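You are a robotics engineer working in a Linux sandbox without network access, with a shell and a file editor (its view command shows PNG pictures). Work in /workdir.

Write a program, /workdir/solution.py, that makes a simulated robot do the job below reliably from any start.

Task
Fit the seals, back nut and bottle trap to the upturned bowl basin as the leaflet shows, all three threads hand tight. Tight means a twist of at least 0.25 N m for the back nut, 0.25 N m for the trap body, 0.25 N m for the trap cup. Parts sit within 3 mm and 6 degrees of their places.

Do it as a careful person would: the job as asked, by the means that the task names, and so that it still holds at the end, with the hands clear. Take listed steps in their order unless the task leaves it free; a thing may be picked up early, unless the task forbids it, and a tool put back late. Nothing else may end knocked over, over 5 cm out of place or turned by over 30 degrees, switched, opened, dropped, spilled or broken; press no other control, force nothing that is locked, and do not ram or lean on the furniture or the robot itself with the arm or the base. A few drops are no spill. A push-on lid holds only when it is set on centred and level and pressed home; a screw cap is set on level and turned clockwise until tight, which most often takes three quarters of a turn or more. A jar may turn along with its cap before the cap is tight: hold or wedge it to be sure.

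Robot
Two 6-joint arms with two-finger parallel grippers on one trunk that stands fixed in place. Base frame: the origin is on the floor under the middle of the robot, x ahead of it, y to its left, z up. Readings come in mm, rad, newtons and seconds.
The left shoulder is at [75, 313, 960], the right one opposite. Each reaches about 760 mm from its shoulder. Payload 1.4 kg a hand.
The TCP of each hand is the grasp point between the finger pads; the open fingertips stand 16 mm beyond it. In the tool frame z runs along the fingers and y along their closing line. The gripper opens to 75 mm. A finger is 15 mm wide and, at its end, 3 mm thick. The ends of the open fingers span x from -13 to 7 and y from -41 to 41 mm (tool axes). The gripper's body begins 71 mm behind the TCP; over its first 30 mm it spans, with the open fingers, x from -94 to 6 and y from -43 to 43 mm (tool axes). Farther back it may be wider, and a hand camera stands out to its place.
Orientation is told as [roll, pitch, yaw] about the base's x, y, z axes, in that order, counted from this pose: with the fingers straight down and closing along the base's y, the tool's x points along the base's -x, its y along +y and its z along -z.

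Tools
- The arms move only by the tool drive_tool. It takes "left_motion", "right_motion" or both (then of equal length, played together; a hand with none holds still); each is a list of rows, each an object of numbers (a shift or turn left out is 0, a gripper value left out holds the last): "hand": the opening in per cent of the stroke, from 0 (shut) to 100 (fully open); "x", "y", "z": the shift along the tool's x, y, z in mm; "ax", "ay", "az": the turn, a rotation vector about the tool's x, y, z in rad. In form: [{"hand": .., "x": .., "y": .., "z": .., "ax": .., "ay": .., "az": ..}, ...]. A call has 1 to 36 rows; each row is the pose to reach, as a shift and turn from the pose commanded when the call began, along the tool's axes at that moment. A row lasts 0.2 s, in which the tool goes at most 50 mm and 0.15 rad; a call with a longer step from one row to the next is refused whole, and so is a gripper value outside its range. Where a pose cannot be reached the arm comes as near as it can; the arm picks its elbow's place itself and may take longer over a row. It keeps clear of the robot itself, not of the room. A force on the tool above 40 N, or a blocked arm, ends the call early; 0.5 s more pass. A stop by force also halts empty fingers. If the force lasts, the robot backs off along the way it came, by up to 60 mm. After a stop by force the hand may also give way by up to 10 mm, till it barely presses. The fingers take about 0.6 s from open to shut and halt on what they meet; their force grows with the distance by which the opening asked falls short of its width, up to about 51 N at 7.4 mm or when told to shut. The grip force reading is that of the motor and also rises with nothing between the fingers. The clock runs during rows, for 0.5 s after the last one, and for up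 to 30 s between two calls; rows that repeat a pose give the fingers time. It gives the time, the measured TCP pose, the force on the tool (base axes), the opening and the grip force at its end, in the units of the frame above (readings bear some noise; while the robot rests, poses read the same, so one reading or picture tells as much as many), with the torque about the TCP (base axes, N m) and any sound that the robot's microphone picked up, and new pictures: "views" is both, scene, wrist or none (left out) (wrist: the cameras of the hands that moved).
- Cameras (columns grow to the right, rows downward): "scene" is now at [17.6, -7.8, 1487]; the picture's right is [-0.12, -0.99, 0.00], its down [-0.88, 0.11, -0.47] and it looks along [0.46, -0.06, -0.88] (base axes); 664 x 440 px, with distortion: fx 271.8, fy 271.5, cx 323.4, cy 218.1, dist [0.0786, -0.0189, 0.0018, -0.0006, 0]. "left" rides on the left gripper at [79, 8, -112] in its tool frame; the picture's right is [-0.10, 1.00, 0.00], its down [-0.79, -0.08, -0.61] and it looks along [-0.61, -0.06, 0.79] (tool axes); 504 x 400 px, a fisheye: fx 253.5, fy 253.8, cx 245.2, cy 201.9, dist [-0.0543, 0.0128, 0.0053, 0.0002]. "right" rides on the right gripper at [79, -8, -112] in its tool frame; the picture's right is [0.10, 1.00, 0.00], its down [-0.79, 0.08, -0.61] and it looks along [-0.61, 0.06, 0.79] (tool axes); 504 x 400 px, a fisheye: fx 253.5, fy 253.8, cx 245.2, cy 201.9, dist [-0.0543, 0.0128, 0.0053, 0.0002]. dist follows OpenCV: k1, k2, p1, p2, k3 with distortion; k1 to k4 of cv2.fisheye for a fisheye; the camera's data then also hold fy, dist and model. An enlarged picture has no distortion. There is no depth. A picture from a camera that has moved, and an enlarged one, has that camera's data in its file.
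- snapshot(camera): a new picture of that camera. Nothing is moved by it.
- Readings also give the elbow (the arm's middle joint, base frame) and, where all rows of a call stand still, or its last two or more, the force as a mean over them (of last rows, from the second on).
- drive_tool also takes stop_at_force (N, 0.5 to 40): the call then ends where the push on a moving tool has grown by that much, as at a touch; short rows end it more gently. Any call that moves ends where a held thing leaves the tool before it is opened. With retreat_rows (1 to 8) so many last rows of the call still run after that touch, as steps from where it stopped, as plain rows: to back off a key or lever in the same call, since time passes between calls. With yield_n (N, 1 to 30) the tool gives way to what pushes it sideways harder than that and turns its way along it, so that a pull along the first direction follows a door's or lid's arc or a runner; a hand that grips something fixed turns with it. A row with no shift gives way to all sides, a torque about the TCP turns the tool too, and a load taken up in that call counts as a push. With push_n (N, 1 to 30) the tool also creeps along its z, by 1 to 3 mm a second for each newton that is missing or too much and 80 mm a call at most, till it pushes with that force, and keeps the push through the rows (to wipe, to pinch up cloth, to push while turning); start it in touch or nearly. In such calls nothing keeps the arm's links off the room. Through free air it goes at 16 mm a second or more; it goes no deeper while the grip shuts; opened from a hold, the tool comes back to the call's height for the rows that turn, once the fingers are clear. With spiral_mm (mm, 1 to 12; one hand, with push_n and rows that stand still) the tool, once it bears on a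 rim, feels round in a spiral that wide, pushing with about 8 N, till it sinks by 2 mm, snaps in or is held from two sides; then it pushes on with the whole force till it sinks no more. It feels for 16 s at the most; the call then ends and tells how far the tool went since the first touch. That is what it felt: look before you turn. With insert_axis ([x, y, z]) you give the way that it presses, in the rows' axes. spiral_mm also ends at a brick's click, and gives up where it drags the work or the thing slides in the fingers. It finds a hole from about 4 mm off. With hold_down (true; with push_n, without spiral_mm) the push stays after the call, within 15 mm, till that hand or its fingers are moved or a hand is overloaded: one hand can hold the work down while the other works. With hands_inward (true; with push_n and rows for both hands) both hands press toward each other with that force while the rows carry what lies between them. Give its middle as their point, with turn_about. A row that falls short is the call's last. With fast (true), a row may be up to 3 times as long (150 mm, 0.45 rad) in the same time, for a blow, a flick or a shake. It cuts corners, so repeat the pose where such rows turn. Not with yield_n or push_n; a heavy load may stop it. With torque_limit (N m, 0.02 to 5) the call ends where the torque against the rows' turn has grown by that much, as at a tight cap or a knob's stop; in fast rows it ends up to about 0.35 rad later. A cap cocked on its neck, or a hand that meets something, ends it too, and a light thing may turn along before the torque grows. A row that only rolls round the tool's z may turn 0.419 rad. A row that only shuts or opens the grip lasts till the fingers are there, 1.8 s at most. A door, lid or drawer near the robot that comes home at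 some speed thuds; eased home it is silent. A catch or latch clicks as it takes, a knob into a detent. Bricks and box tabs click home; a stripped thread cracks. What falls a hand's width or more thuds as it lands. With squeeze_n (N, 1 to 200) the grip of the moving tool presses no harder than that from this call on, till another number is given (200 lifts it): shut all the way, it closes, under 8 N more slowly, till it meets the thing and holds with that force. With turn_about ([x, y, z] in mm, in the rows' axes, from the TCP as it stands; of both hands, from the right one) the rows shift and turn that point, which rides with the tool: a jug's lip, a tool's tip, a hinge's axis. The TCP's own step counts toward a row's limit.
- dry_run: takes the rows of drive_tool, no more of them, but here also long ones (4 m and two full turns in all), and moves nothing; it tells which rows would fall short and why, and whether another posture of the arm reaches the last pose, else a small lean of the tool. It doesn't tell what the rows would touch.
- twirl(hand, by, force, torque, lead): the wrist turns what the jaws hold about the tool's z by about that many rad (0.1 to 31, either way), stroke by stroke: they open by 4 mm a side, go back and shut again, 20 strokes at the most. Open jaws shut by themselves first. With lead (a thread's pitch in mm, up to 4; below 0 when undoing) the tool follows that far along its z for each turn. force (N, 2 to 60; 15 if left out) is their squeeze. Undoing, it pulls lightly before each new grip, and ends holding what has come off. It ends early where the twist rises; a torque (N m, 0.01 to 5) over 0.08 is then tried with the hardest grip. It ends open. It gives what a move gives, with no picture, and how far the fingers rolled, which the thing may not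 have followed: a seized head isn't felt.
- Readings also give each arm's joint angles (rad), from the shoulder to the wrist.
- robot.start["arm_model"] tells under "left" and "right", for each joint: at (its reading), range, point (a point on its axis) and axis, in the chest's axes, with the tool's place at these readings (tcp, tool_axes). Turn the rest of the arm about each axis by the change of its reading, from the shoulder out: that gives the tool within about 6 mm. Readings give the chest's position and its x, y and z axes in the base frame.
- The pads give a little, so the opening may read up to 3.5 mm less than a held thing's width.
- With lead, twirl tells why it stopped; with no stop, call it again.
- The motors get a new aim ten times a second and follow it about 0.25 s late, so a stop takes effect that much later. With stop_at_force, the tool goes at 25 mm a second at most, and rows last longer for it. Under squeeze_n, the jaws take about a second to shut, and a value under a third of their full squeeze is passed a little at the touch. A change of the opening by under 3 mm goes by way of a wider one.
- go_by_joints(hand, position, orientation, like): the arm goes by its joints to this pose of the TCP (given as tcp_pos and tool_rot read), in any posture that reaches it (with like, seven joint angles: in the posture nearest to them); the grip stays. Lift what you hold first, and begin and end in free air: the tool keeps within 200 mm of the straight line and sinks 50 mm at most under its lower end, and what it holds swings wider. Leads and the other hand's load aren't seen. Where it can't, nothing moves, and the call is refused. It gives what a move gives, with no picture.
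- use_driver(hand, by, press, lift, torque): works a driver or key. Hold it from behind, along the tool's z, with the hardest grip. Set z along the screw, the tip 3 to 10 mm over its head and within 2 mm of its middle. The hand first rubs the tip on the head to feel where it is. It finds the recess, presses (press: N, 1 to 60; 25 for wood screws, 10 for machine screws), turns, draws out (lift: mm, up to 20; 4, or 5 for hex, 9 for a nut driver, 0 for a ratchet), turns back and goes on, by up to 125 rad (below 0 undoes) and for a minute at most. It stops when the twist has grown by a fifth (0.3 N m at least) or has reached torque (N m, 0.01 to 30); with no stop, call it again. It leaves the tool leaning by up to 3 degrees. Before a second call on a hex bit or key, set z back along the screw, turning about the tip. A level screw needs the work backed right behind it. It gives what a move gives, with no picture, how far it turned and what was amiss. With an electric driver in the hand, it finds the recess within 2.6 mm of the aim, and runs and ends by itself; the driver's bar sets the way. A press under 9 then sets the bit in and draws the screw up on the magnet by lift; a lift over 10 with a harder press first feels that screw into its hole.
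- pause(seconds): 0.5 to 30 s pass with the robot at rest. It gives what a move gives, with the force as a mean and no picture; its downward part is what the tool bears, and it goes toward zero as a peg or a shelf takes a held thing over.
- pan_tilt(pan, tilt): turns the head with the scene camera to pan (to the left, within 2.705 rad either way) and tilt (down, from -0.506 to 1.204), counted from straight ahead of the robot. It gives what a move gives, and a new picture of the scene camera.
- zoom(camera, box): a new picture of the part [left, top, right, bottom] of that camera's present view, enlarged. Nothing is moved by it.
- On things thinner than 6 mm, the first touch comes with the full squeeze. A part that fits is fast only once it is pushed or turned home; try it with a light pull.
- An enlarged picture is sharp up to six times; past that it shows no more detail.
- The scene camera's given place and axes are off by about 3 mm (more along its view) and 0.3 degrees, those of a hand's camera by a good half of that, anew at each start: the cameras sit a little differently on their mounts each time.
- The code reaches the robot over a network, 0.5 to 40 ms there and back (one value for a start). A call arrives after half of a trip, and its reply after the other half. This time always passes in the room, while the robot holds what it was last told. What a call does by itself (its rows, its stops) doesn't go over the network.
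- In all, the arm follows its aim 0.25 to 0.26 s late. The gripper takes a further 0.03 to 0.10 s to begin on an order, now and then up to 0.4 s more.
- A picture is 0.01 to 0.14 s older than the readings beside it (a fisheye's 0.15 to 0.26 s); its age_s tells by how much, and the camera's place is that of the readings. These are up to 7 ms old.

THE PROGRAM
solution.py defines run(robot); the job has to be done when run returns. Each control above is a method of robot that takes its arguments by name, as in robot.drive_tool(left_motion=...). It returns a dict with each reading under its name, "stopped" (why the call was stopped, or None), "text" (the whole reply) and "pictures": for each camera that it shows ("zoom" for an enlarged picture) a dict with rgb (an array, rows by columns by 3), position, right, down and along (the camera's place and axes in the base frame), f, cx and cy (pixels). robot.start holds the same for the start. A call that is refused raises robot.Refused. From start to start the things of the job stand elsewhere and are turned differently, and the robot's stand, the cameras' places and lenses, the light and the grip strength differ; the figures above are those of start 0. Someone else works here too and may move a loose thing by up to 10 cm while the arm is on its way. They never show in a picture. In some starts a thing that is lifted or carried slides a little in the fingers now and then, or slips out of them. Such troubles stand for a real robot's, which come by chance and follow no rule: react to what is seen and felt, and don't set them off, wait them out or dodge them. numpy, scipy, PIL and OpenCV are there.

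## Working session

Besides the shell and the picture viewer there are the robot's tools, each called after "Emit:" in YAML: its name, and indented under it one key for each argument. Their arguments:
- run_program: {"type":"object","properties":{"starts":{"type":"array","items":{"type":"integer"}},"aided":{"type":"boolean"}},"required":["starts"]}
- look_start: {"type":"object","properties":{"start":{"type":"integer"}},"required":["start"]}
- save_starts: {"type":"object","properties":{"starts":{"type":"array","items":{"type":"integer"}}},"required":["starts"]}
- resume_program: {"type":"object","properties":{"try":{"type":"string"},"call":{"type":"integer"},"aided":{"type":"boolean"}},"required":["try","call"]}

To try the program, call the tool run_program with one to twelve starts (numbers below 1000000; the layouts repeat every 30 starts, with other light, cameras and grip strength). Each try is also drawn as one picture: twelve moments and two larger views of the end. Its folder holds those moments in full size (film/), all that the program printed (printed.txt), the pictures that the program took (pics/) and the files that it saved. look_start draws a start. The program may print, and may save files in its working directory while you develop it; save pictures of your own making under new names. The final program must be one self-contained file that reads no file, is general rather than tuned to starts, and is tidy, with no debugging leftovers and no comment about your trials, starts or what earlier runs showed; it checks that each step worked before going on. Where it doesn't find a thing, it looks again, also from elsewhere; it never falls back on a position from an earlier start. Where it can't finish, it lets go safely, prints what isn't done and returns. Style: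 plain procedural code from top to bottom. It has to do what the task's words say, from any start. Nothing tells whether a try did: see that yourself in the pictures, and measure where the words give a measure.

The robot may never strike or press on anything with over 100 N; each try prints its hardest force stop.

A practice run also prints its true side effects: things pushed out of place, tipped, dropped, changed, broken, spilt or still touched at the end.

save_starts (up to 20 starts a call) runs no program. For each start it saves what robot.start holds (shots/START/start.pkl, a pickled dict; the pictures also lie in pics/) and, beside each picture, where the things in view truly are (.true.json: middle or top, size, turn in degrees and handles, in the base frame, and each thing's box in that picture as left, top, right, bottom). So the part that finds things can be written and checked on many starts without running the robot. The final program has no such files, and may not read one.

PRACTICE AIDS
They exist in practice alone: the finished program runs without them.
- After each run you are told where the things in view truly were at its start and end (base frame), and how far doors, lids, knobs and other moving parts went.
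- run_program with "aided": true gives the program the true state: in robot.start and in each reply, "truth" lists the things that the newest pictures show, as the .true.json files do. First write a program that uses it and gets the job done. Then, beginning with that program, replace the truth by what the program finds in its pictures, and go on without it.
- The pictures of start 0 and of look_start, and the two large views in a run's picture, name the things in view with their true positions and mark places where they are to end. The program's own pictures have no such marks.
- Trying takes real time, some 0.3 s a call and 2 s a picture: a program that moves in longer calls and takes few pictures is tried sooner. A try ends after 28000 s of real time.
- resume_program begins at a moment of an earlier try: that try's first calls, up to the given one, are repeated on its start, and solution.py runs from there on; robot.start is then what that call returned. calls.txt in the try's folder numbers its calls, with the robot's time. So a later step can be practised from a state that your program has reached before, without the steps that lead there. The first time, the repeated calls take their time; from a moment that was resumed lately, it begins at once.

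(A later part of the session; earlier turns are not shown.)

View /workdir/pics/a.png

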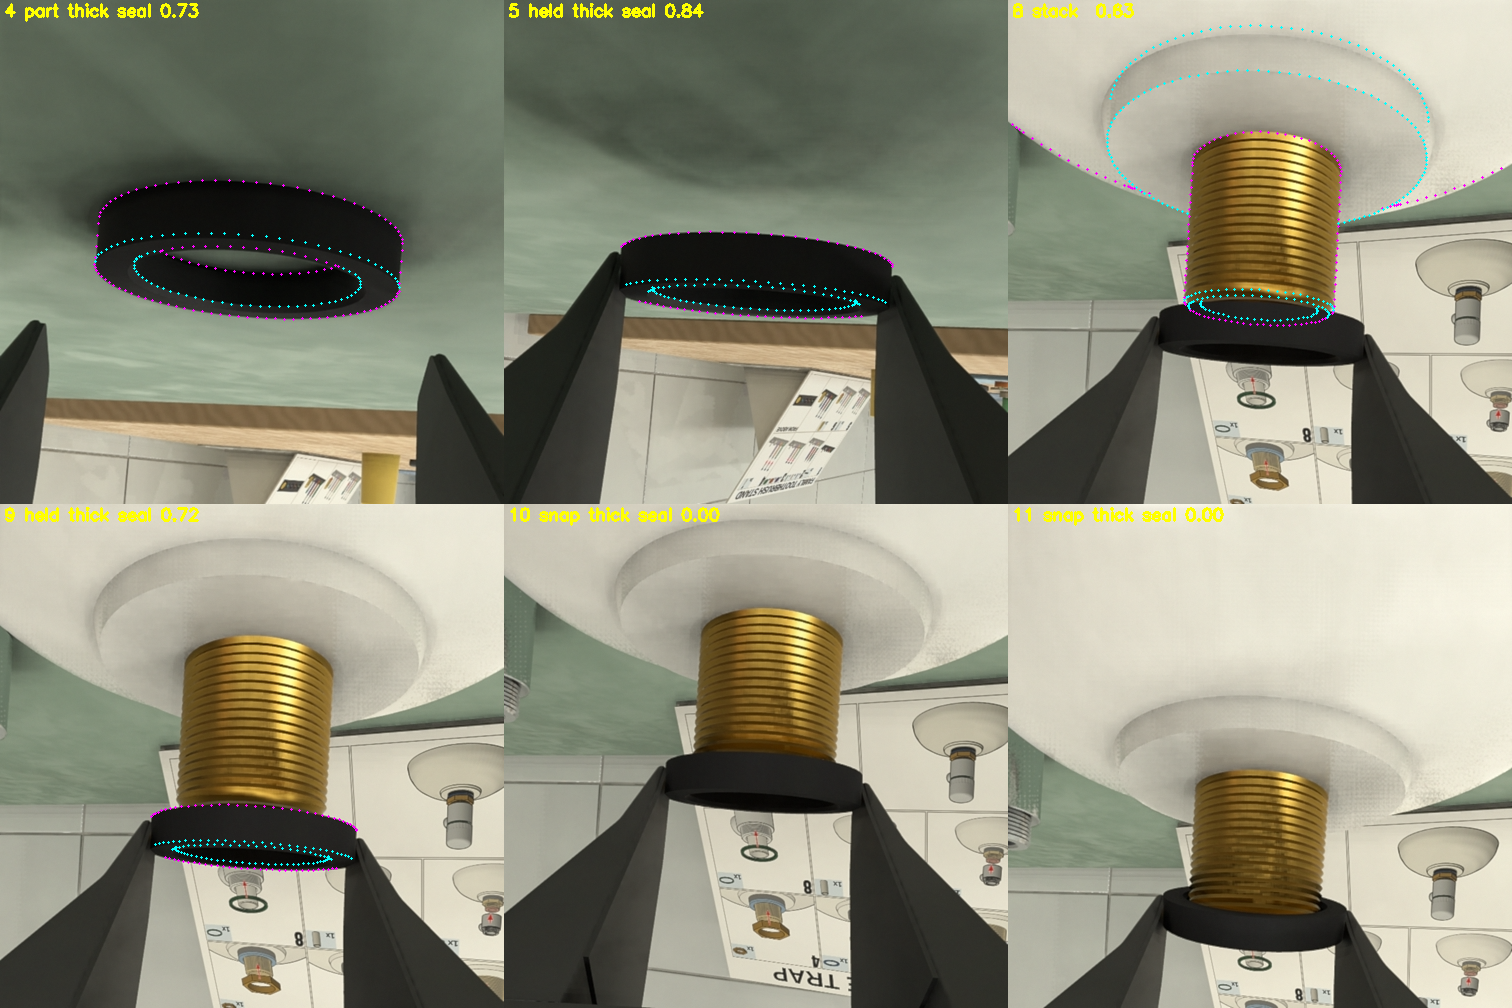

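```bash
cd /workdir; ls; ls dev; wc -l dev/*.py; cat dev/build.sh; cat dev/p1_geom.py dev/p2_shapes.py
```

```text
__pycache__
dev
pics
runs
shots
solution.py
start0
an.py
base0.py
base1.py
build.sh
cal1.py
cal2.py
cal3.py
cal_0.pkl
cal_18.pkl
dims.py
e1.py
e2.py
e3.py
e4.py
ex.py
k1.py
kin.py
kin0.py
lib.py
meas.py
p1_geom.py
p2_shapes.py
p3_vision.py
p4_arm.py
p5_motion.py
p7_plan.py
p8_job.py
reach.py
rec.py
t1.py
t2.py
t3.py
t4.py
t5.py
t6.py
t7.py
t8.py
vis0.py
vn.py
   22 dev/an.py
   40 dev/base0.py
   31 dev/base1.py
   15 dev/cal1.py
   34 dev/cal2.py
   41 dev/cal3.py
   65 dev/dims.py
   15 dev/e1.py
   20 dev/e2.py
   27 dev/e3.py
   15 dev/e4.py
   21 dev/ex.py
   16 dev/k1.py
   33 dev/kin.py
   20 dev/kin0.py
    9 dev/lib.py
   70 dev/meas.py
   74 dev/p1_geom.py
   97 dev/p2_shapes.py
  235 dev/p3_vision.py
   50 dev/p4_arm.py
  186 dev/p5_motion.py
  119 dev/p7_plan.py
  142 dev/p8_job.py
   23 dev/reach.py
   21 dev/rec.py
    8 dev/t1.py
   12 dev/t2.py
   20 dev/t3.py
   20 dev/t4.py
   15 dev/t5.py
   11 dev/t6.py
   27 dev/t7.py
   17 dev/t8.py
   30 dev/vis0.py
   18 dev/vn.py
 1619 total
#!/bin/bash
# build.sh exp.py : parts + recorder + experiment
cd /workdir/dev; cat p[0-9]_*.py rec.py "$@" > ../solution.py; python3 -m py_compile ../solution.py && echo built
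"""Fit the seals, back nut and bottle trap to the waste of an upturned basin.

Lengths are in mm and angles in rad. A pose is a 4x4 matrix; the origin of a part is the
middle of its underside as it is fitted, and its z runs up its axis.
"""
import math

import cv2
import numpy as np
from scipy.spatial.transform import Rotation

DEG = math.pi / 180
UP = np.array([0.0, 0.0, 1.0])


# ---------------------------------------------------------------- poses

def turn(x=0.0, y=0.0, z=0.0):
    return cv2.Rodrigues(np.array([x, y, z], float))[0]


def turn_vector(rotation):
    return Rotation.from_matrix(rotation).as_rotvec()


def frame(position=(0, 0, 0), rotation=np.eye(3)):
    pose = np.eye(4)
    pose[:3, :3], pose[:3, 3] = rotation, position
    return pose


def inverse(pose):
    return frame(-pose[:3, :3].T @ pose[:3, 3], pose[:3, :3].T)


def apply(pose, points):
    return np.asarray(points, float) @ pose[:3, :3].T + pose[:3, 3]


def nudged(pose, step):
    """The pose shifted by step[:3] and turned about its own origin by step[3:], in base axes."""
    return frame(pose[:3, 3] + step[:3], turn(*step[3:]) @ pose[:3, :3])


def raised(pose, height):
    return frame((0, 0, height)) @ pose


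def gap(start, end):
    """The step that nudges start to end."""
    return np.r_[end[:3, 3] - start[:3, 3], turn_vector(end[:3, :3] @ start[:3, :3].T)]


def length(vectors):
    return np.linalg.norm(vectors, axis=-1)


def unit(vectors):
    return vectors / (length(vectors)[..., None] + 1e-9)


def lean(pose):
    return math.acos(min(1.0, max(-1.0, pose[2, 2])))


def heading(pose):
    """The bearing of a pose about the vertical, taken from its y axis."""
    return math.atan2(-pose[0, 1], pose[1, 1])


def wrapped(angle, period=2 * math.pi):
    return (angle + period / 2) % period - period / 2


# ---------------------------------------------------------------- shapes

# Mixes of log red, green and blue that are higher on a part than on whatever lies behind it.
TINTS = {"plain": (0, 0, 0), "black": (-0.3, -0.3, -0.3), "blue": (-1, 0, 1), "red": (1, -1, 0),
         "green": (-1, 1, 0), "brass": (0.5, 0.5, -1), "white": (0.6, -0.2, 0.3)}

# A finger from root to tip: tool z, tool x of its sloping back, thickness.
FINGER = np.array([(-62, -60, 27), (-10, -23, 7), (5, -13, 4.4), (16, -4, 2.6)], float)
# A finger's outline as the hand camera sees it: up its outer edge, over the tip, down its back.
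FINGER_OUTLINE = np.array([(7, 12.9, -25), (7, 8.65, -15), (7, 7.05, -10), (7, 2.7, 14.3), (7, 2.3, 15), (7, 1.0, 15),
                           (-6.5, 0, 13), (-13.6, 0, 5), (-20.8, 0, -5), (-29.8, 0, -20)])


def lathe(tint, outline, flats=0.0):
    """A turned shape from its half section, listed anticlockwise.

    Each corner is (radius, height, weight of its circle, weight of the flank that follows);
    a circle of negative weight lies on a rounded face and shows only as an outline.
    With flats, the outside is cut to a hexagon of that half width.
    """
    outline = np.array(outline, float)
    corners = outline[:, :2]
    runs = np.roll(corners, -1, 0) - corners
    normals = unit(runs[:, ::-1] * [1, -1])
    creases, flanks = [np.zeros((0, 13))], [np.zeros((0, 5))]
    for index, (r, z, circle, flank) in enumerate(outline):
        if circle:
            angles = np.linspace(0, 2 * math.pi, int(min(r, 45) * 3), endpoint=False)
            out = np.c_[np.cos(angles), np.sin(angles), 0 * angles]
            faces = [out * normal[0] + UP * normal[1] for normal in normals[[index - 1, index]]]
            creases.append(np.c_[out * r + UP * z, np.cross(UP, out), faces[0], faces[1], 0 * angles + circle])
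        if flank:
            count = max(1, round(length(runs[index]) / 2))
            spots = corners[index] + runs[index] * (np.arange(count)[:, None] + 0.5) / count
            flanks.append(np.c_[spots, np.tile([*normals[index], flank], (count, 1))])
    height = corners[:, 1].max()
    for angle in np.arange(6 if flats else 0) * 60 * DEG:
        out, along = turn(z=angle)[:, 0], turn(z=angle)[:, 1]
        for share in np.linspace(-0.5, 0.5, 13):
            for z, face in ((0, -UP), (height, UP)):
                creases.append([np.r_[(out + along * share) * flats + UP * z, along, out, face, 1]])
        for z in np.linspace(0, height, 7)[1:-1]:
            corner = (out + along * 0.566) * flats + UP * z
            creases.append([np.r_[corner, UP, out, turn(z=angle + 60 * DEG)[:, 0], 1]])
    section = np.zeros((int(height * 5) + 6, int(corners[:, 0].max() * 5) + 4), np.uint8)
    cv2.fillPoly(section, [np.round(corners * 5 + [0, 2]).astype(np.int32)], 1)
    section = cv2.erode(section, np.ones((5, 5), np.uint8)) > 0
    creases = np.vstack(creases)
    return {"tint": tint, "flats": flats, "height": height, "radius": corners[:, 0].max(), "section": section,
            "creases": np.split(creases[:, :12], 4, axis=1) + [creases[:, 12]], "flanks": np.vstack(flanks)}


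def finger_pair(opening):
    """The outlines of both fingers as a shape that can be located."""
    creases = []
    for side in (-1, 1):
        corners = (FINGER_OUTLINE + [-0.7, opening / 2, 0.2]) * [1, side, 1]
        for index, (start, end) in enumerate(zip(corners, corners[1:])):
            faces = [1, 0, 0, 0, side * (index < 4), 0.3] if index < 5 else [0, -side, 0, -1, 0, 0.5]
            count = 0 if index == 5 else 12 if index == 4 else int(length(end - start))
            creases += [np.r_[point, unit(end - start), faces, 1] for point in np.linspace(start, end, count)]
    creases = np.array(creases)
    return {"tint": "black", "flats": 0.0, "section": np.zeros((1, 1), bool), "flanks": np.zeros((0, 5)),
            "creases": np.split(creases[:, :12], 4, axis=1) + [creases[:, 12]]}


def ring(tint, inner, outer, height):
    return lathe(tint, [(inner, 0, 1, 0), (outer, 0, 1, 1), (outer, height, 1, 0), (inner, height, 1, 0)])


DOME = np.array([(118.0, 0.0), (117.0, 7.8), (115.4, 15.4), (112.9, 22.8), (109.3, 29.7), (105.1, 36.2),
                 (100.2, 42.1), (94.6, 47.4), (88.1, 51.7), (80.9, 55.0), (73.3, 57.3), (66.0, 59.0),
                 (59.2, 60.4), (52.9, 61.6), (47.0, 62.7), (41.2, 63.5)])
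BOSS_TOP, TAIL_TOP = 74.0, 114.0
BASIN = [
    (lathe("white", [(0, 0, 0, 0)] + [(r, z, -1, 0.4) for r, z in DOME] + [(0, 64, 0, 0)]), frame()),
    (lathe("plain", [(0, 0, 0, 0), (43.4, 0, 0.6, 0), (43.4, 9.3, 1, 0), (0, 9.3, 0, 0)]), frame(UP * 64.7)),
    (lathe("brass", [(16.35, 0, 0, 0), (20.85, 0, 1, 1), (20.85, 38.8, 0.5, 0), (19.6, 40, 1, 0),
                     (17.35, 40, 0, 0), (16.35, 39, 1, 0)]), frame(UP * BOSS_TOP))]

SHAPES = {
    "thick seal": lathe("black", [(21.4, 0, 1, 0), (28.5, 0, 1, 1), (28.5, 8.25, 1, 0), (22.4, 8.25, -1, 0),
                                  (21.4, 7.25, 1, 0)]),
    "slip washer": ring("blue", 21.75, 28.5, 3.75),
    "back nut": lathe("brass", [(21.4, 0, 1, 0), (29.4, 0, 0, 0), (29.4, 11.4, 0, 0), (21.4, 11.4, 1, 0)], 25.5),
    "stepped washer": lathe("red", [(12.05, 0, 1, 0), (15.95, 0, 1, 1), (15.95, 7, 0, 0), (20.5, 7, 1, 1),
                                    (20.5, 11, 1, 0), (12.05, 11, 1, 0)]),
    "trap body": lathe("plain", [(21, 0, 0, 0), (27.5, 0, 1, 1), (27.5, 49.3, 1, 0), (23, 49.8, 0, 1),
                                 (23, 64.8, -1, 0), (21.6, 66.2, 1, 0), (16.65, 66.2, 1, 0), (15.15, 64.7, 1, 0),
                                 (15.15, 20, 0, 0), (21, 20, 0, 0)]),
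    "dip tube": ring("plain", 12.1, 14.5, 62),
    "cup seal": ring("green", 23.5, 27.5, 3.25),
    "trap cup": lathe("plain", [(24, 0, 0, 0), (28.7, 0, 1, 1), (28.5, 47.5, 0, 0), (28.3, 48.8, -1, 0),
                                (27.1, 51, -1, 0), (24.9, 52.3, -1, 0), (0, 52.5, 0, 0), (0, 50, 0, 0),
                                (24, 50, 0, 0)])}
```

```bash
cd /workdir; cat dev/p3_vision.py dev/p4_arm.py
```

```text
# ---------------------------------------------------------------- seeing a known shape

def camera_pose(picture):
    axes = np.array([picture["right"], picture["down"], picture["along"]], float).T
    return frame(picture["position"], Rotation.from_matrix(axes).as_matrix())


def project(picture, points):
    """Pixels of points; the small distortion of a wide picture is left out."""
    local = apply(inverse(camera_pose(picture)), points)
    across = length(local[..., :2])[..., None] + 1e-9
    if picture.get("model") == "fisheye":
        spread = np.arctan2(across, local[..., 2:]) / across
    else:
        spread = 1 / np.maximum(local[..., 2:], 1.0)
    return local[..., :2] * spread * picture["f"] + [picture["cx"], picture["cy"]]


def in_solid(shape, local):
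    """Whether points, given in a shape's own axes, lie in its material."""
    if "opening" in shape:
        x, y, z = local[..., 0], abs(local[..., 1]) - shape["opening"] / 2, local[..., 2]
        back = np.interp(z, FINGER[:, 0], FINGER[:, 1])
        thick = np.interp(z, FINGER[:, 0], FINGER[:, 2])
        finger = (z < 18) & (x < 9.5) & (x > back - 3) & (y > -2) & (y < thick + 2.5)
        return finger | ((z < -58) & (x < 8) & (y < 30))
    section = shape["section"]
    row = np.clip((local[..., 2] * 5 + 2).astype(int), 0, section.shape[0] - 1)
    column = np.minimum((np.hypot(local[..., 0], local[..., 1]) * 5).astype(int), section.shape[1] - 1)
    inside = section[row, column]
    if shape["flats"]:
        for angle in (0, 60 * DEG, 120 * DEG):
            reach = abs(local[..., 0] * math.cos(angle) + local[..., 1] * math.sin(angle))
            inside = inside & (reach < shape["flats"] - 0.3)
    return inside


def blocked(things, points, directions):
    """Whether the ray from each point runs into one of the things (pairs of shape and pose)."""
    steps = np.r_[np.arange(0.8, 30, 1.2), np.arange(30, 130, 3.0)]
    rays = points[:, None] + directions[:, None] * steps[:, None]
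    hit = np.zeros(len(points), bool)
    for shape, pose in things:
        hit |= in_solid(shape, apply(inverse(pose), rays)).any(1)
    return hit


def shape_edges(shape, eye):
    """Points on the edges of a shape seen from eye: place, tangent, outward side, weight.

    The outward side is zero on a crease, where both faces are turned to the eye.
    """
    points, tangents, first, second, weights = shape["creases"]
    sight = eye - points
    first_seen, second_seen = (first * sight).sum(1) > 0, (second * sight).sum(1) > 0
    outward = (first + second) * (first_seen != second_seen)[:, None]
    seen = np.where(weights > 0, first_seen | second_seen, first_seen != second_seen)
    rows = [np.c_[points, tangents, outward, abs(weights)][seen]]
    r, z, normal_r, normal_z, weight = shape["flanks"].T
    cosine = (r * normal_r - normal_z * (eye[2] - z)) / (normal_r * math.hypot(eye[0], eye[1]) + 1e-9)
    for side in (-1, 1):
        angle = math.atan2(eye[1], eye[0]) + side * np.arccos(np.clip(cosine, -1, 1))
        points = np.c_[r * np.cos(angle), r * np.sin(angle), z]
        normals = np.c_[normal_r * np.cos(angle), normal_r * np.sin(angle), normal_z]
        rows.append(np.c_[points, unit(np.cross(normals, eye - points)), normals, weight][abs(cosine) < 1])
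    return np.vstack(rows)


def contour(picture, group, pose, blockers=()):
    """The visible edges of a rigid group (pairs of shape and placing), in the group's axes.

    Where a coloured shape stands against another colour, its edge carries that tint.
    """
    eye = np.array(picture["position"], float)
    things = [(shape, pose @ placing) for shape, placing in group] + list(blockers)
    height, width = picture["rgb"].shape[:2]
    rows = []
    for shape, placing in group:
        place = pose @ placing
        edges = shape_edges(shape, apply(inverse(place), eye))
        points = apply(place, edges[:, :3])
        pixels = project(picture, points)
        keep = ((pixels > 4) & (pixels < [width - 5, height - 5])).all(1)
        keep[keep] = ~blocked(things, points[keep], unit(eye - points[keep]))
        edges, points = edges[keep], points[keep]
        alike = [thing for thing in things if thing[0]["tint"] == shape["tint"]]
        tinted = edges[:, 6:9].any(1) & ~blocked(alike, points, unit(points - eye))
        weights = edges[:, 9] * np.where(tinted | (shape["tint"] == "plain"), 1.0, 0.4)
        tint = np.where(tinted, list(TINTS).index(shape["tint"]), 0)
        axes = placing[:3, :3].T
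        rows.append(np.c_[apply(placing, edges[:, :3]), edges[:, 3:6] @ axes, edges[:, 6:9] @ axes, weights, tint])
    return np.vstack(rows)


def edge_pixels(picture, edges, pose):
    """Pixels of the edges and their normals in the picture, pointing out of the shape."""
    points = apply(pose, edges[:, :3])
    tangents, outward = edges[:, 3:6] @ pose[:3, :3].T, edges[:, 6:9] @ pose[:3, :3].T
    across = unit(np.cross(tangents, points - picture["position"]))
    across *= np.where((across * outward).sum(1) < 0, -1, 1)[:, None]
    pixels, ahead, aside = project(picture, np.array([points, points + 0.1 * tangents, points + 0.1 * across]))
    normals = unit((ahead - pixels)[:, ::-1] * [1, -1])
    return pixels, normals * np.where((normals * (aside - pixels)).sum(1) < 0, -1, 1)[:, None]


def edge_fields(rgb, blur, tints):
    """For each tint, a field whose product with an edge's key is near 1 on such an edge."""
    colour = np.log(cv2.GaussianBlur(rgb.astype(np.float32), (0, 0), blur) + 15)
    slope = np.stack([cv2.Sobel(colour, -1, 1, 0), cv2.Sobel(colour, -1, 0, 1)], -1) * np.float32(blur / 3.2)
    fields = np.zeros((len(TINTS),) + rgb.shape[:2] + (2,), np.float32)
    for index, mix in enumerate(TINTS.values()):
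        if index in tints and index:
            rise = np.einsum("yxcd,c->yxd", slope, np.float32(mix))
            fields[index] = -rise / np.sqrt((rise ** 2).sum(2, keepdims=True) + 0.07 ** 2)
        elif index in tints:
            boosted = 2.5 * slope - 1.5 * slope.mean(2, keepdims=True)
            gx, gy = boosted[..., 0], boosted[..., 1]
            power = (gx ** 2 + gy ** 2).mean(2) + 0.05 ** 2
            fields[0] = np.stack([(gx ** 2 - gy ** 2).mean(2), 2 * (gx * gy).mean(2)], -1) / power[..., None]
    return fields


def edge_keys(edges, normals):
    x, y = normals[..., 0], normals[..., 1]
    doubled = np.stack([x * x - y * y, 2 * x * y], -1)
    return np.where(edges[:, 10:] > 0, normals, doubled) * edges[:, 9:10] / edges[:, 9].sum()


def search(picture, edges, pose, spread, slant, spin):
    """The likeliest poses on a grid of shifts, distances, leans and spins around a guess."""
    camera = camera_pose(picture)
    middle = apply(pose, edges[:, :3].mean(0))
    sight = middle - camera[:3, 3]
    per_mm = picture["f"] / (sight @ camera[:3, 2])
    shrink = min(1.0, 1.25 / per_mm)
    small = cv2.resize(picture["rgb"], None, fx=shrink, fy=shrink, interpolation=cv2.INTER_AREA)
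    reach = int(spread * per_mm * shrink) + 1
    edges = edges[::len(edges) // 160 + 1]
    fields = edge_fields(small, 1.0, set(edges[:, 10]))
    fields = np.pad(fields, ((0, 0), (reach, reach), (reach, reach), (0, 0)))
    windows = np.lib.stride_tricks.sliding_window_view(fields, (2 * reach + 1,) * 2, axis=(1, 2))
    shifts = np.arange(-reach, reach + 1)
    remoteness = (shifts[:, None] ** 2 + shifts ** 2) / reach ** 2
    count = round(spread / (0.03 * length(sight)))
    leans = [(0, 0)]
    if slant > 1.5 * DEG:
        for size in np.linspace(0, slant, int(slant / (4 * DEG)) + 2)[1:]:
            around = np.linspace(0, 2 * math.pi, 7 + 6 * int(size / (5 * DEG)))[:-1]
            leans += [(size * math.cos(a), size * math.sin(a)) for a in around]
    found = []
    for depth in np.linspace(-spread, spread, 2 * count + 1) if count else [0]:
        for lean_x, lean_y in leans:
            for angle in np.arange(-(spin // (7.5 * DEG)), spin // (7.5 * DEG) + 1) * 7.5 * DEG:
                rotation = turn(lean_x, lean_y) @ pose[:3, :3] @ turn(z=angle)
                trial = frame(middle + depth * unit(sight) - rotation @ edges[:, :3].mean(0), rotation)
                pixels, normals = edge_pixels(picture, edges, trial)
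                u, v = np.clip((pixels + 0.5) * shrink, 0, np.array(small.shape[1::-1]) - 1).astype(int).T
                keys = edge_keys(edges, normals).astype(np.float32)
                scores = np.tensordot(keys, windows[edges[:, 10].astype(int), v, u], 2) - 0.03 * remoteness
                row, column = np.unravel_index(scores.argmax(), scores.shape)
                scale = (1 + depth / length(sight)) / (per_mm * shrink)
                trial[:3, 3] += camera[:3, :2] @ [shifts[column], shifts[row]] * scale
                found.append((scores.max(), trial))
    found.sort(key=lambda entry: -entry[0])
    best = []
    for _, trial in found:
        if len(best) < 5 and all(length(gap(trial, other) * [1, 1, 1, 50, 50, 50]) > 4.5 for other in best):
            best.append(trial)
    return best


def measure_edges(smooth, edges, pixels, normals, window):
    """How far along its normal each edge lies in the picture, and how clear it is (0 to 1)."""
    offsets = np.arange(-window - 1.5, window + 1.6, 0.5)
    along = normals[:, ::-1] * [1, -1]
    profile = 0
    for aside in (-1.5, 0, 1.5):
        spots = ((pixels + aside * along)[:, None] + normals[:, None] * offsets[:, None]).astype(np.float32)
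        profile = profile + cv2.remap(smooth, spots, None, cv2.INTER_CUBIC, borderMode=cv2.BORDER_REPLICATE) / 3
    profile = np.maximum(profile, 0) + 15
    change = (profile[:, 4:] - profile[:, :-4]) / profile.mean((1, 2))[:, None, None]
    offsets = offsets[2:-2]
    strength = length(2 * change - change.mean(2, keepdims=True))
    mixes = np.array(list(TINTS.values()), float)[edges[:, 10].astype(int)]
    fall = np.einsum("noc,nc->no", np.log(profile[:, :-4] / profile[:, 4:]), mixes)
    clarity = np.where(edges[:, 10:] > 0, np.clip(fall / (abs(fall) + 0.05), 0, 1), strength / (strength + 0.05))
    peak = (strength[:, 1:-1] >= strength[:, :-2]) & (strength[:, 1:-1] > strength[:, 2:])
    merit = peak * (clarity ** 2)[:, 1:-1] * np.exp(-0.7 * (offsets[1:-1] / window) ** 2)
    rows, best = np.arange(len(edges)), merit.argmax(1) + 1
    before, top, after = strength[rows, best - 1], strength[rows, best], strength[rows, best + 1]
    fine = np.clip(0.25 * (after - before) / (2 * top - before - after + 1e-9), -0.25, 0.25)
    return offsets[best] + fine, clarity[rows, best] * (merit.max(1) > 0)


def refine(picture, group, pose, guess, doubt, blockers):
    """Pull a pose onto the picture's edges; doubt is how far each of its six terms may leave guess."""
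    smooth = cv2.GaussianBlur(picture["rgb"].astype(np.float32), (0, 0), 0.8)
    per_mm = picture["f"] / length(pose[:3, 3] - picture["position"])
    deltas = np.diag([0.1, 0.1, 0.1, 0.002, 0.002, 0.002])
    for stage, window in enumerate((2.5, 1.8, 1.3, 1.0, 0.8, 0.6, 0.5, 0.4)):
        window = max(1.5, window * per_mm)
        if stage in (0, 4):
            edges = contour(picture, group, pose, blockers)
        if len(edges) < 25:
            return pose, 0.0, np.zeros((6, 6))
        pixels, normals = edge_pixels(picture, edges, pose)
        offsets, clarity = measure_edges(smooth, edges, pixels, normals, window)
        moved = project(picture, np.array([apply(nudged(pose, delta), edges[:, :3]) for delta in deltas]))
        slopes = ((moved - pixels) * normals).sum(2).T / deltas.diagonal()
        step = np.zeros(6)
        for _ in range(4):
            misses = offsets - slopes @ step
            weights = edges[:, 9] * clarity / (1 + (misses / (0.3 * window)) ** 2)
            firmness = slopes.T @ (slopes * weights[:, None]) / 4
            pull = slopes.T @ (weights * offsets) / 4 + gap(pose, guess) / doubt ** 2
            step = np.linalg.solve(firmness + np.diag(doubt ** -2), pull)
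        pose = nudged(pose, step)
    hits = np.minimum(1, clarity / 0.6) / (1 + (misses / max(0.8, 0.25 * per_mm)) ** 4)
    return pose, np.average(hits, weights=edges[:, 9]), firmness


def locate(picture, group, guess, spread, slant, blockers=(), spin=0.0):
    """Find a group within spread (mm), slant and spin (rad) of a guess.

    Gives its pose, the share of its edges that the picture bears out, and the firmness
    (inverse covariance) of the pose.
    """
    edges = contour(picture, group, guess, blockers)
    if len(edges) < 25:
        return guess, 0.0, np.zeros((6, 6))
    doubt = np.array([spread, spread, spread, slant, slant, max(spin, 0.02)])
    trials = search(picture, edges, guess, spread, slant, spin)
    return max((refine(picture, group, trial, guess, doubt, blockers) for trial in trials), key=lambda fit: fit[1])


# ---------------------------------------------------------------- the arms

ARM_FOOT = {"left": np.array([60.0, 300.0, 960.0]), "right": np.array([60.0, -300.0, 960.0])}
SHOULDER, UPPER_ARM, FOREARM, WRIST, HAND = 20.0, 264.0, np.array([245.0, 0, 60]), 74.0, np.array([44.0, 0, 166.3])
JOINT_LOW = np.array([-2.58, -1.53, 0.03, -1.53, 0.03, -2.05])
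JOINT_HIGH = np.array([2.58, 2.05, 3.05, 1.53, 3.10, 2.05])
FINGERS_DOWN = np.diag([-1.0, 1.0, -1.0])
LINK_MASS = np.array([0.0, 1.2, 0.9, 0.45, 0.35, 0.75])
MEAN_TORQUES = np.array([0.0, 9.5, 4.7, 0.5, 0.0, 0.0])


def chain(hand, joints):
    """The tool's pose, and a point and an axis for each of the six joints."""
    a = turn(z=joints[0])
    b = a @ turn(y=joints[1])
    c = b @ turn(y=joints[2] - math.pi / 2)
    d = c @ turn(y=joints[3] - math.pi / 2)
    tool = d @ turn(x=math.pi / 2 - joints[4]) @ turn(z=-joints[5]) @ FINGERS_DOWN
    points = np.cumsum([ARM_FOOT[hand], a[:, 0] * SHOULDER, b[:, 2] * UPPER_ARM, c @ FOREARM,
                        -d[:, 2] * WRIST, np.zeros(3)], 0)
    axes = np.array([UP, a[:, 1], a[:, 1], a[:, 1], -d[:, 0], tool[:, 2]])
    return frame(points[5] + tool @ HAND, tool), points, axes


def joints_for(hand, pose):
    """Joint angles for a tool pose, and the room (mm) left to the arm's reach and joint limits."""
    wrist = apply(pose, -HAND) - ARM_FOOT[hand]
    base = math.atan2(wrist[1], wrist[0])
    rest = turn(z=-base) @ pose[:3, :3] @ FINGERS_DOWN
    pitch = math.atan2(rest[0, 2], rest[2, 2])
    out = math.hypot(wrist[0], wrist[1]) + WRIST * math.sin(pitch) - SHOULDER
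    up = wrist[2] + WRIST * math.cos(pitch)
    lower = length(FOREARM)
    room = UPPER_ARM + lower - math.hypot(out, up)
    span = min(max(math.hypot(out, up), 20), UPPER_ARM + lower - 0.01)
    shoulder = math.atan2(out, up) - math.acos((UPPER_ARM ** 2 + span ** 2 - lower ** 2) / (2 * UPPER_ARM * span))
    elbow = (math.pi + math.atan2(FOREARM[2], FOREARM[0])
             - math.acos((UPPER_ARM ** 2 + lower ** 2 - span ** 2) / (2 * UPPER_ARM * lower)))
    joints = np.array([base, shoulder, elbow, pitch - shoulder - elbow + math.pi,
                       math.acos(min(1.0, max(-1.0, -rest[1, 2]))), -math.atan2(rest[1, 0], rest[1, 1])])
    return joints, min(room, 100 * min((joints - JOINT_LOW).min(), (JOINT_HIGH - joints).min()))


def weight_torques(tool, points, axes):
    """The torque (N m) that the links' weight puts on each joint."""
    middles = np.vstack([(points[:5] + points[1:]) / 2, apply(tool, (-38, 0, -95))])
    levers = np.triu(np.ones((6, 6)))[:, :, None] * (middles - points[:, None])
    return (np.cross(np.einsum("jkc,k->jc", levers, LINK_MASS), -UP * 0.00981) * axes).sum(1)
```

```bash
cd /workdir; cat dev/p5_motion.py dev/p7_plan.py
```

```text
# ---------------------------------------------------------------- moving an arm

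# The play between each motor and its link, and the lead of the aim that takes it up.
PLAY = np.array([0.14, 0.0, 0.0, 0.05, 0.14, 0.12]) * DEG
PLAY_LEAD = np.array([0.15, 1.0, 1.0, 0.8, 0.45, 0.5]) * DEG
FRICTION_LAG = np.array([[-0.38, -1.3, -1.05, -0.8, -0.7, -0.65], [0.38, 1.25, 0.8, 0.8, 0.7, 0.65]]) * DEG
# Doubts about an arm: joint zeros, joint sag per N m, the foot's place.
ARM_DOUBT = np.r_[np.array([1.0, 1.5, 1.8, 2.0, 1.4, 1.8, 0, 0.15, 0.5, 1.0, 0.7, 0]) * DEG, 4, 4, 4]


def new_arm(robot, hand):
    """All that is known of one arm; terms correct its readings and are learnt as it looks."""
    rotation = Rotation.from_euler("xyz", robot.start[hand + "_tool_rot"]).as_matrix() @ FINGERS_DOWN
    tool = frame(robot.start[hand + "_tcp_pos"], rotation)
    lens = robot.start["pictures"][hand]
    joints = joints_for(hand, tool)[0]
    arm = {"robot": robot, "hand": hand, "lens": lens, "mount": inverse(tool) @ camera_pose(lens),
           "aim": joints, "read": joints, "slack": np.zeros(6), "lag": FRICTION_LAG.copy(),
           "terms": np.zeros(15), "doubt": np.diag(ARM_DOUBT ** 2), "adrift": True}
    take_readings(arm, robot.start)
    return arm


def take_readings(arm, reply):
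    read = np.delete(np.array(reply[arm["hand"] + "_joint angles"], float), 2)
    if arm["hand"] == "left":
        read = read * [-1, 1, 1, 1, -1, -1] + [0, 0, 0, 0, math.pi, 0]
    arm["slack"] = -PLAY * np.clip((arm["aim"] - read) / PLAY_LEAD, -1, 1)
    arm["read"], arm["opening"] = read, reply[arm["hand"] + "_gripper_width"]
    arm["reply"] = reply


def bend(arm, joints, terms):
    """How far the joints truly stand from their readings."""
    return terms[:6] + terms[6:12] * (weight_torques(*chain(arm["hand"], joints)) - MEAN_TORQUES)


def joints_now(arm, terms=None):
    return arm["read"] + arm["slack"] + bend(arm, arm["read"], arm["terms"] if terms is None else terms)


def tool_now(arm, terms=None):
    terms = arm["terms"] if terms is None else terms
    return frame(terms[12:15]) @ chain(arm["hand"], joints_now(arm, terms))[0]


def camera_now(arm, terms=None):
    return tool_now(arm, terms) @ arm["mount"]


def joints_at(arm, pose):
    return joints_for(arm["hand"], frame(-arm["terms"][12:15]) @ pose)[0]


def anchor_aim(arm):
    """Give the arm an absolute aim where it stands, as rows only count from the last one."""
    tool = chain(arm["hand"], arm["read"])[0]
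    angles = Rotation.from_matrix(tool[:3, :3] @ FINGERS_DOWN).as_euler("xyz")
    arm["aim"] = arm["read"]
    try:
        take_readings(arm, arm["robot"].go_by_joints(hand=arm["hand"], position=tool[:3, 3].tolist(),
                                                     orientation=angles.tolist()))
        arm["adrift"] = False
    except arm["robot"].Refused:
        pass


def send(arm, aims, grip=None, **options):
    """Play a list of joint aims as rows; gives the reason if the robot stopped early."""
    poses, last = [], arm["aim"]
    for aim in aims:
        step = gap(chain(arm["hand"], last)[0], chain(arm["hand"], aim)[0])
        count = int(max(length(step[:3]) / 42, length(step[3:]) / 0.13, abs(aim - last).max() / 0.2)) + 1
        poses += list(np.linspace(last, np.clip(aim, JOINT_LOW, JOINT_HIGH), count + 1)[1:])
        last = aim
    for first in range(0, len(poses), 36):
        back, rows = inverse(chain(arm["hand"], arm["aim"])[0]), []
        for aim in poses[first:first + 36]:
            step = gap(np.eye(4), back @ chain(arm["hand"], aim)[0])
            rows.append(dict(zip(("x", "y", "z", "ax", "ay", "az"), step.tolist())))
            if grip is not None:
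                rows[-1]["hand"] = min(100.0, grip / 0.75)
        reply = arm["robot"].drive_tool(**{arm["hand"] + "_motion": rows}, **options)
        arm["aim"] = aim
        take_readings(arm, reply)
        if reply["stopped"]:
            arm["aim"], arm["adrift"] = arm["read"], True
            return reply["stopped"]
    return None


def resting(arm, aim, place):
    """The aim taken back so near to the joints' place that friction holds them still."""
    middle = place + arm["lag"].mean(0)
    return np.clip(aim, middle + 0.4 * FRICTION_LAG[0], middle + 0.4 * FRICTION_LAG[1])


def drive(arm, path, grip=None, hold=2, free=True, **options):
    """Run through true joint angles, leading each joint by the lag that its friction causes.

    A free move ends at rest, and learns the lags from where it ends.
    """
    place, aims, ways = joints_now(arm), [], np.zeros(6)
    for joints in path:
        moving = abs(joints - place) > 0.12 * DEG
        ways = np.where(moving, np.sign(joints - place), ways)
        lead = np.where(ways > 0, arm["lag"][1], arm["lag"][0])
        if not aims:
            aims.append(np.where(moving, arm["read"] + lead, arm["aim"]))
        place = np.where(moving, joints, place)
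        motors = np.where(ways != 0, place - bend(arm, place, arm["terms"]) + ways * PLAY, arm["read"])
        aims.append(np.where(ways != 0, motors + lead, arm["aim"]))
    stopped = send(arm, aims + aims[-1:] * hold + [resting(arm, aims[-1], motors)] * free, grip, **options)
    if free and not stopped:
        arm["lag"] += 0.2 * np.clip(place - joints_now(arm), -0.6 * DEG, 0.6 * DEG) * [ways < 0, ways > 0]
        arm["lag"] = np.clip(arm["lag"], 1.5 * FRICTION_LAG.min(0) * [[1], [-0.3]], 1.5 * FRICTION_LAG.max(0) * [[-0.3], [1]])
    return stopped


def line(arm, end, pace=25.0, start=None):
    """Joint angles along the straight line to a tool pose, at most pace (mm) apart."""
    start = tool_now(arm) if start is None else start
    step = gap(start, end)
    count = int(max(length(step[:3]) / pace, length(step[3:]) / (0.005 * pace))) + 1
    return [joints_at(arm, nudged(start, step * share)) for share in np.linspace(0, 1, count + 1)[1:]]


def settle(arm, pose, tolerance=0.7, point=(0, 0, 8)):
    """Edge a point of the tool onto its place in a pose by short pulses, mostly of the wrist."""
    weights = np.array([1, 1, 0.5, 30, 30, 15])
    reluctance = np.diag([400, 170, 130, 25, 25, 60])
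    least = np.array([0.15, 0.07, 0.07, 0.06, 0.06, 0.25]) * DEG
    extra = np.zeros((2, 6))
    for _ in range(10):
        now = tool_now(arm)
        miss = gap(now @ frame(point), pose @ frame(point)) * weights
        _, points, axes = chain(arm["hand"], joints_now(arm))
        slopes = np.c_[np.cross(axes, apply(now, point) - points), axes].T * weights[:, None]
        used = np.ones(6, bool)
        for _ in range(3):
            step = np.linalg.lstsq(np.vstack([slopes * used, reluctance]), np.r_[miss, np.zeros(6)], rcond=None)[0]
            used &= abs(step) > least
        if not used.any() or max(length(miss[:3]), length(miss[3:])) < tolerance:
            break
        step, side, before = step * used, np.array([step < 0, step > 0]) & used, joints_now(arm)
        motors = arm["read"] + (arm["slack"] + step + np.sign(step) * PLAY) * used
        aim = np.where(used, motors + ((arm["lag"] + extra) * side).sum(0), arm["aim"])
        if send(arm, [aim] * (2 if abs(step).max() < 0.25 * DEG else 3) + [resting(arm, aim, motors)]):
            break
        share = (joints_now(arm) - before) / np.where(used, step, 1)
        extra += side * np.sign(step) * np.select([share < 0.4, share > 1.5], [0.15 * DEG, -0.15 * DEG])


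def hand_picture(arm, middle, radius):
    """An enlarged picture of a place from the hand camera, which it shows where it is believed to be."""
    camera = camera_now(arm)
    placed = {"position": camera[:3, 3], "right": camera[:3, 0], "down": camera[:3, 1], "along": camera[:3, 2]}
    lens = {**arm["lens"], **placed}
    half = lens["f"] * math.atan(radius / length(middle - camera[:3, 3]))
    size = np.array(lens["rgb"].shape[1::-1])
    centre = np.clip(project(lens, middle), half, size - half)
    reply = arm["robot"].zoom(camera=arm["hand"], box=np.r_[centre - half, centre + half].tolist())
    return {**reply["pictures"]["zoom"], **placed}


def learn(arm, seen, firmness, anchor, noise):
    """Correct an arm's terms by the sight of a level thing known to stand within noise (mm) of anchor.

    Gives the thing's pose as the corrected arm sees it.
    """
    local = inverse(camera_now(arm)) @ seen

    def error(terms):
        pose = camera_now(arm, terms) @ local
        return np.r_[pose[:3, 3] - anchor, -pose[1, 2], pose[0, 2]]

    blur = np.linalg.inv(firmness + np.diag([0.01, 0.01, 0.01, 30, 30, 30]))[:5, :5]
    blur += np.diag([noise, noise, noise, 0.3 * DEG, 0.3 * DEG]) ** 2
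    miss = error(arm["terms"])
    slopes = np.array([error(arm["terms"] + 1e-4 * row) - miss for row in np.eye(15)]).T / 1e-4
    gain = arm["doubt"] @ slopes.T @ np.linalg.inv(slopes @ arm["doubt"] @ slopes.T + blur)
    arm["terms"] = arm["terms"] - gain @ miss
    arm["doubt"] = arm["doubt"] - gain @ slopes @ arm["doubt"]
    return camera_now(arm) @ local


# ---------------------------------------------------------------- choosing grips

ORDER = ["thick seal", "slip washer", "back nut", "stepped washer", "trap body", "dip tube", "cup seal", "trap cup"]
# Width between the fingers, and the height of the fingertips over the part's underside.
GRIPS = {"thick seal": (57, 0.5), "slip washer": (57, -3.0), "back nut": (51, 2.0), "stepped washer": (41, 4.5),
         "trap body": (46, 53.0), "dip tube": (29, 47.0), "cup seal": (55, -3.0), "trap cup": (57, 28.0)}
PARKED = {"left": ((230, 500, 990), 30 * DEG), "right": ((230, -500, 990), -30 * DEG)}


def tool_for(point, bearing, tilt):
    """The tool pose whose fingertips reach down to a point, closing level about its vertical."""
    rotation = turn(z=bearing) @ turn(y=-tilt) @ FINGERS_DOWN
    beyond = 6.5 * max(0.0, 1 - abs(tilt) / (45 * DEG)) * turn(z=bearing)[:, 0]
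    corner = rotation @ [7, 0, 16] + beyond if tilt >= 0 else rotation @ [-6, 0, 16] - beyond
    return frame(np.asarray(point) - corner, rotation)


def hand_balls(hand, opening):
    """Balls (x, y, z, radius) that cover a hand, in tool axes."""
    balls = [(86, 9 if hand == "left" else -9, -122, 20), (45, 0, -125, 20), (-44, 0, -130, 36), (-44, 0, -170, 40)]
    balls += [(x, y, -86, 17) for x in (-80, -44, -8) for y in (-42, 0, 42)]
    for z in (16, 3, -10, -27, -44, -62):
        back, thick = (np.interp(z, FINGER[:, 0], FINGER[:, column]) for column in (1, 2))
        balls += [(x, side * (opening / 2 + thick), z, 0) for x in (7, (7 + back) / 2, back) for side in (-1, 1)]
    return np.array(balls, float)


def posts(world, without=()):
    """Upright cylinders (x, y, radius, top) that cover what stands on the table."""
    x, y, z = world["basin"][:3, 3]
    rows = [(x, y, r, z + top) for r, top in ((118, 25), (108, 48), (85, 60), (44, BOSS_TOP))]
    if "stack" not in without:
        rows.append((x, y, 40, z + stack_top(world)))
    for name, pose in world["loose"].items():
        if name not in without:
            radius = 40 if name == "trap body" else SHAPES[name]["radius"]
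            rows.append((pose[0, 3], pose[1, 3], radius, pose[2, 3] + SHAPES[name]["height"]))
    return np.vstack([rows, world["fixtures"]])


def stack_top(world):
    return max([TAIL_TOP] + [pose[2, 3] + SHAPES[name]["height"] for name, pose in world["fitted"].items()])


def clearance(world, hand, joints, balls, cylinders):
    """The least distance from an arm to the cylinders, or from more than its fingers to the table."""
    tool, points, _ = chain(hand, joints)
    links = np.vstack([np.linspace(points[2], points[3], 5), points[4]])
    middles, radii = np.vstack([apply(tool, balls[:, :3]), links]), np.r_[balls[:, 3], [42] * 6]
    aside = length(middles[:, None, :2] - cylinders[:, :2]) - cylinders[:, 2]
    above = middles[:, 2:] - cylinders[:, 3]
    apart = np.hypot(np.maximum(aside, 0), np.maximum(above, 0)) + np.minimum(np.maximum(aside, above), 0)
    return min((apart - radii[:, None]).min(), (middles[:, 2] - radii - world["basin"][2, 3] + 6)[radii > 0].min())


def ease(world, hand, points, bearing, tilt, balls, cylinders):
    """How well an arm can hold its fingertips at these points; below 0 it cannot."""
    worst = 1.0
    for point in points:
        joints, room = joints_for(hand, tool_for(point, bearing, tilt))
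        if room < 8:
            return -1.0
        worst = min(worst, (room - 8) / 30, (clearance(world, hand, joints, balls, cylinders) - 6) / 20)
    return worst if worst < 0 else worst * (1 - 0.15 * abs(joints[5]) - 0.15 * abs(joints[4] - math.pi / 2))


def best_bearing(world, hand, tilt, points, opening, without, bearings):
    """The easiest of these bearings for holding the fingertips at the points, and its ease."""
    balls, cylinders = hand_balls(hand, opening), posts(world, without)
    return max((ease(world, hand, points, bearing, tilt, balls, cylinders), bearing) for bearing in bearings)


def pick_points(world, name):
    place = world["loose"][name][:3, 3]
    return [place + UP * GRIPS[name][1], place + UP * (SHAPES[name]["height"] + 35)]


def pick_bearings(world, name):
    if name == "back nut":
        return heading(world["loose"][name]) + (30 + 60 * np.arange(6)) * DEG
    if world["loose"][name][2, 3] > world["basin"][2, 3] + 8:
        return world["ribs"] + np.add.outer([35, 45, 55], 90 * np.arange(4)).ravel() * DEG
    return np.arange(-150, 151, 10) * DEG


def fit_points(world, name):
    mouth, seat = mouth_and_seat(world, name)
    return [world["basin"][:3, 3] + UP * (height + GRIPS[name][1]) for height in (mouth + 25, seat + 4)]


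def mouth_and_seat(world, name):
    """Heights over the table of a part's underside where it meets the stack, and where it ends."""
    level = {other: pose[2, 3] for other, pose in world["fitted"].items()}
    if name in ORDER[:3]:
        return TAIL_TOP, BOSS_TOP + sum(SHAPES[other]["height"] for other in ORDER[:ORDER.index(name)])
    if name == "stepped washer":
        return TAIL_TOP, TAIL_TOP - 7
    if name == "trap body":
        return TAIL_TOP + 4, TAIL_TOP - 10
    body = level["trap body"]
    if name == "dip tube":
        return body + 66.2, body + 25
    return stack_top(world), body + (49.8 if name == "cup seal" else 53)


def plan_move(world, name, hands=("left", "right")):
    """The easiest way to take a part straight to the stack: ease, hand, tilt and both bearings."""
    plans = []
    for hand in hands:
        for tilt in np.arange(15, 56, 5) * DEG:
            taking, bearing = best_bearing(world, hand, tilt, pick_points(world, name), 75, [name],
                                           pick_bearings(world, name))
            if taking > 0:
                fitting, onto = best_bearing(world, hand, tilt, fit_points(world, name), 75, [name, "stack"],
                                             np.arange(-150, 151, 10) * DEG)
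                plans.append((min(taking, fitting) * (1 - abs(tilt - 28 * DEG)), hand, tilt, bearing, onto))
    return max(plans, default=(-1.0, None, 0.0, 0.0, 0.0))
```

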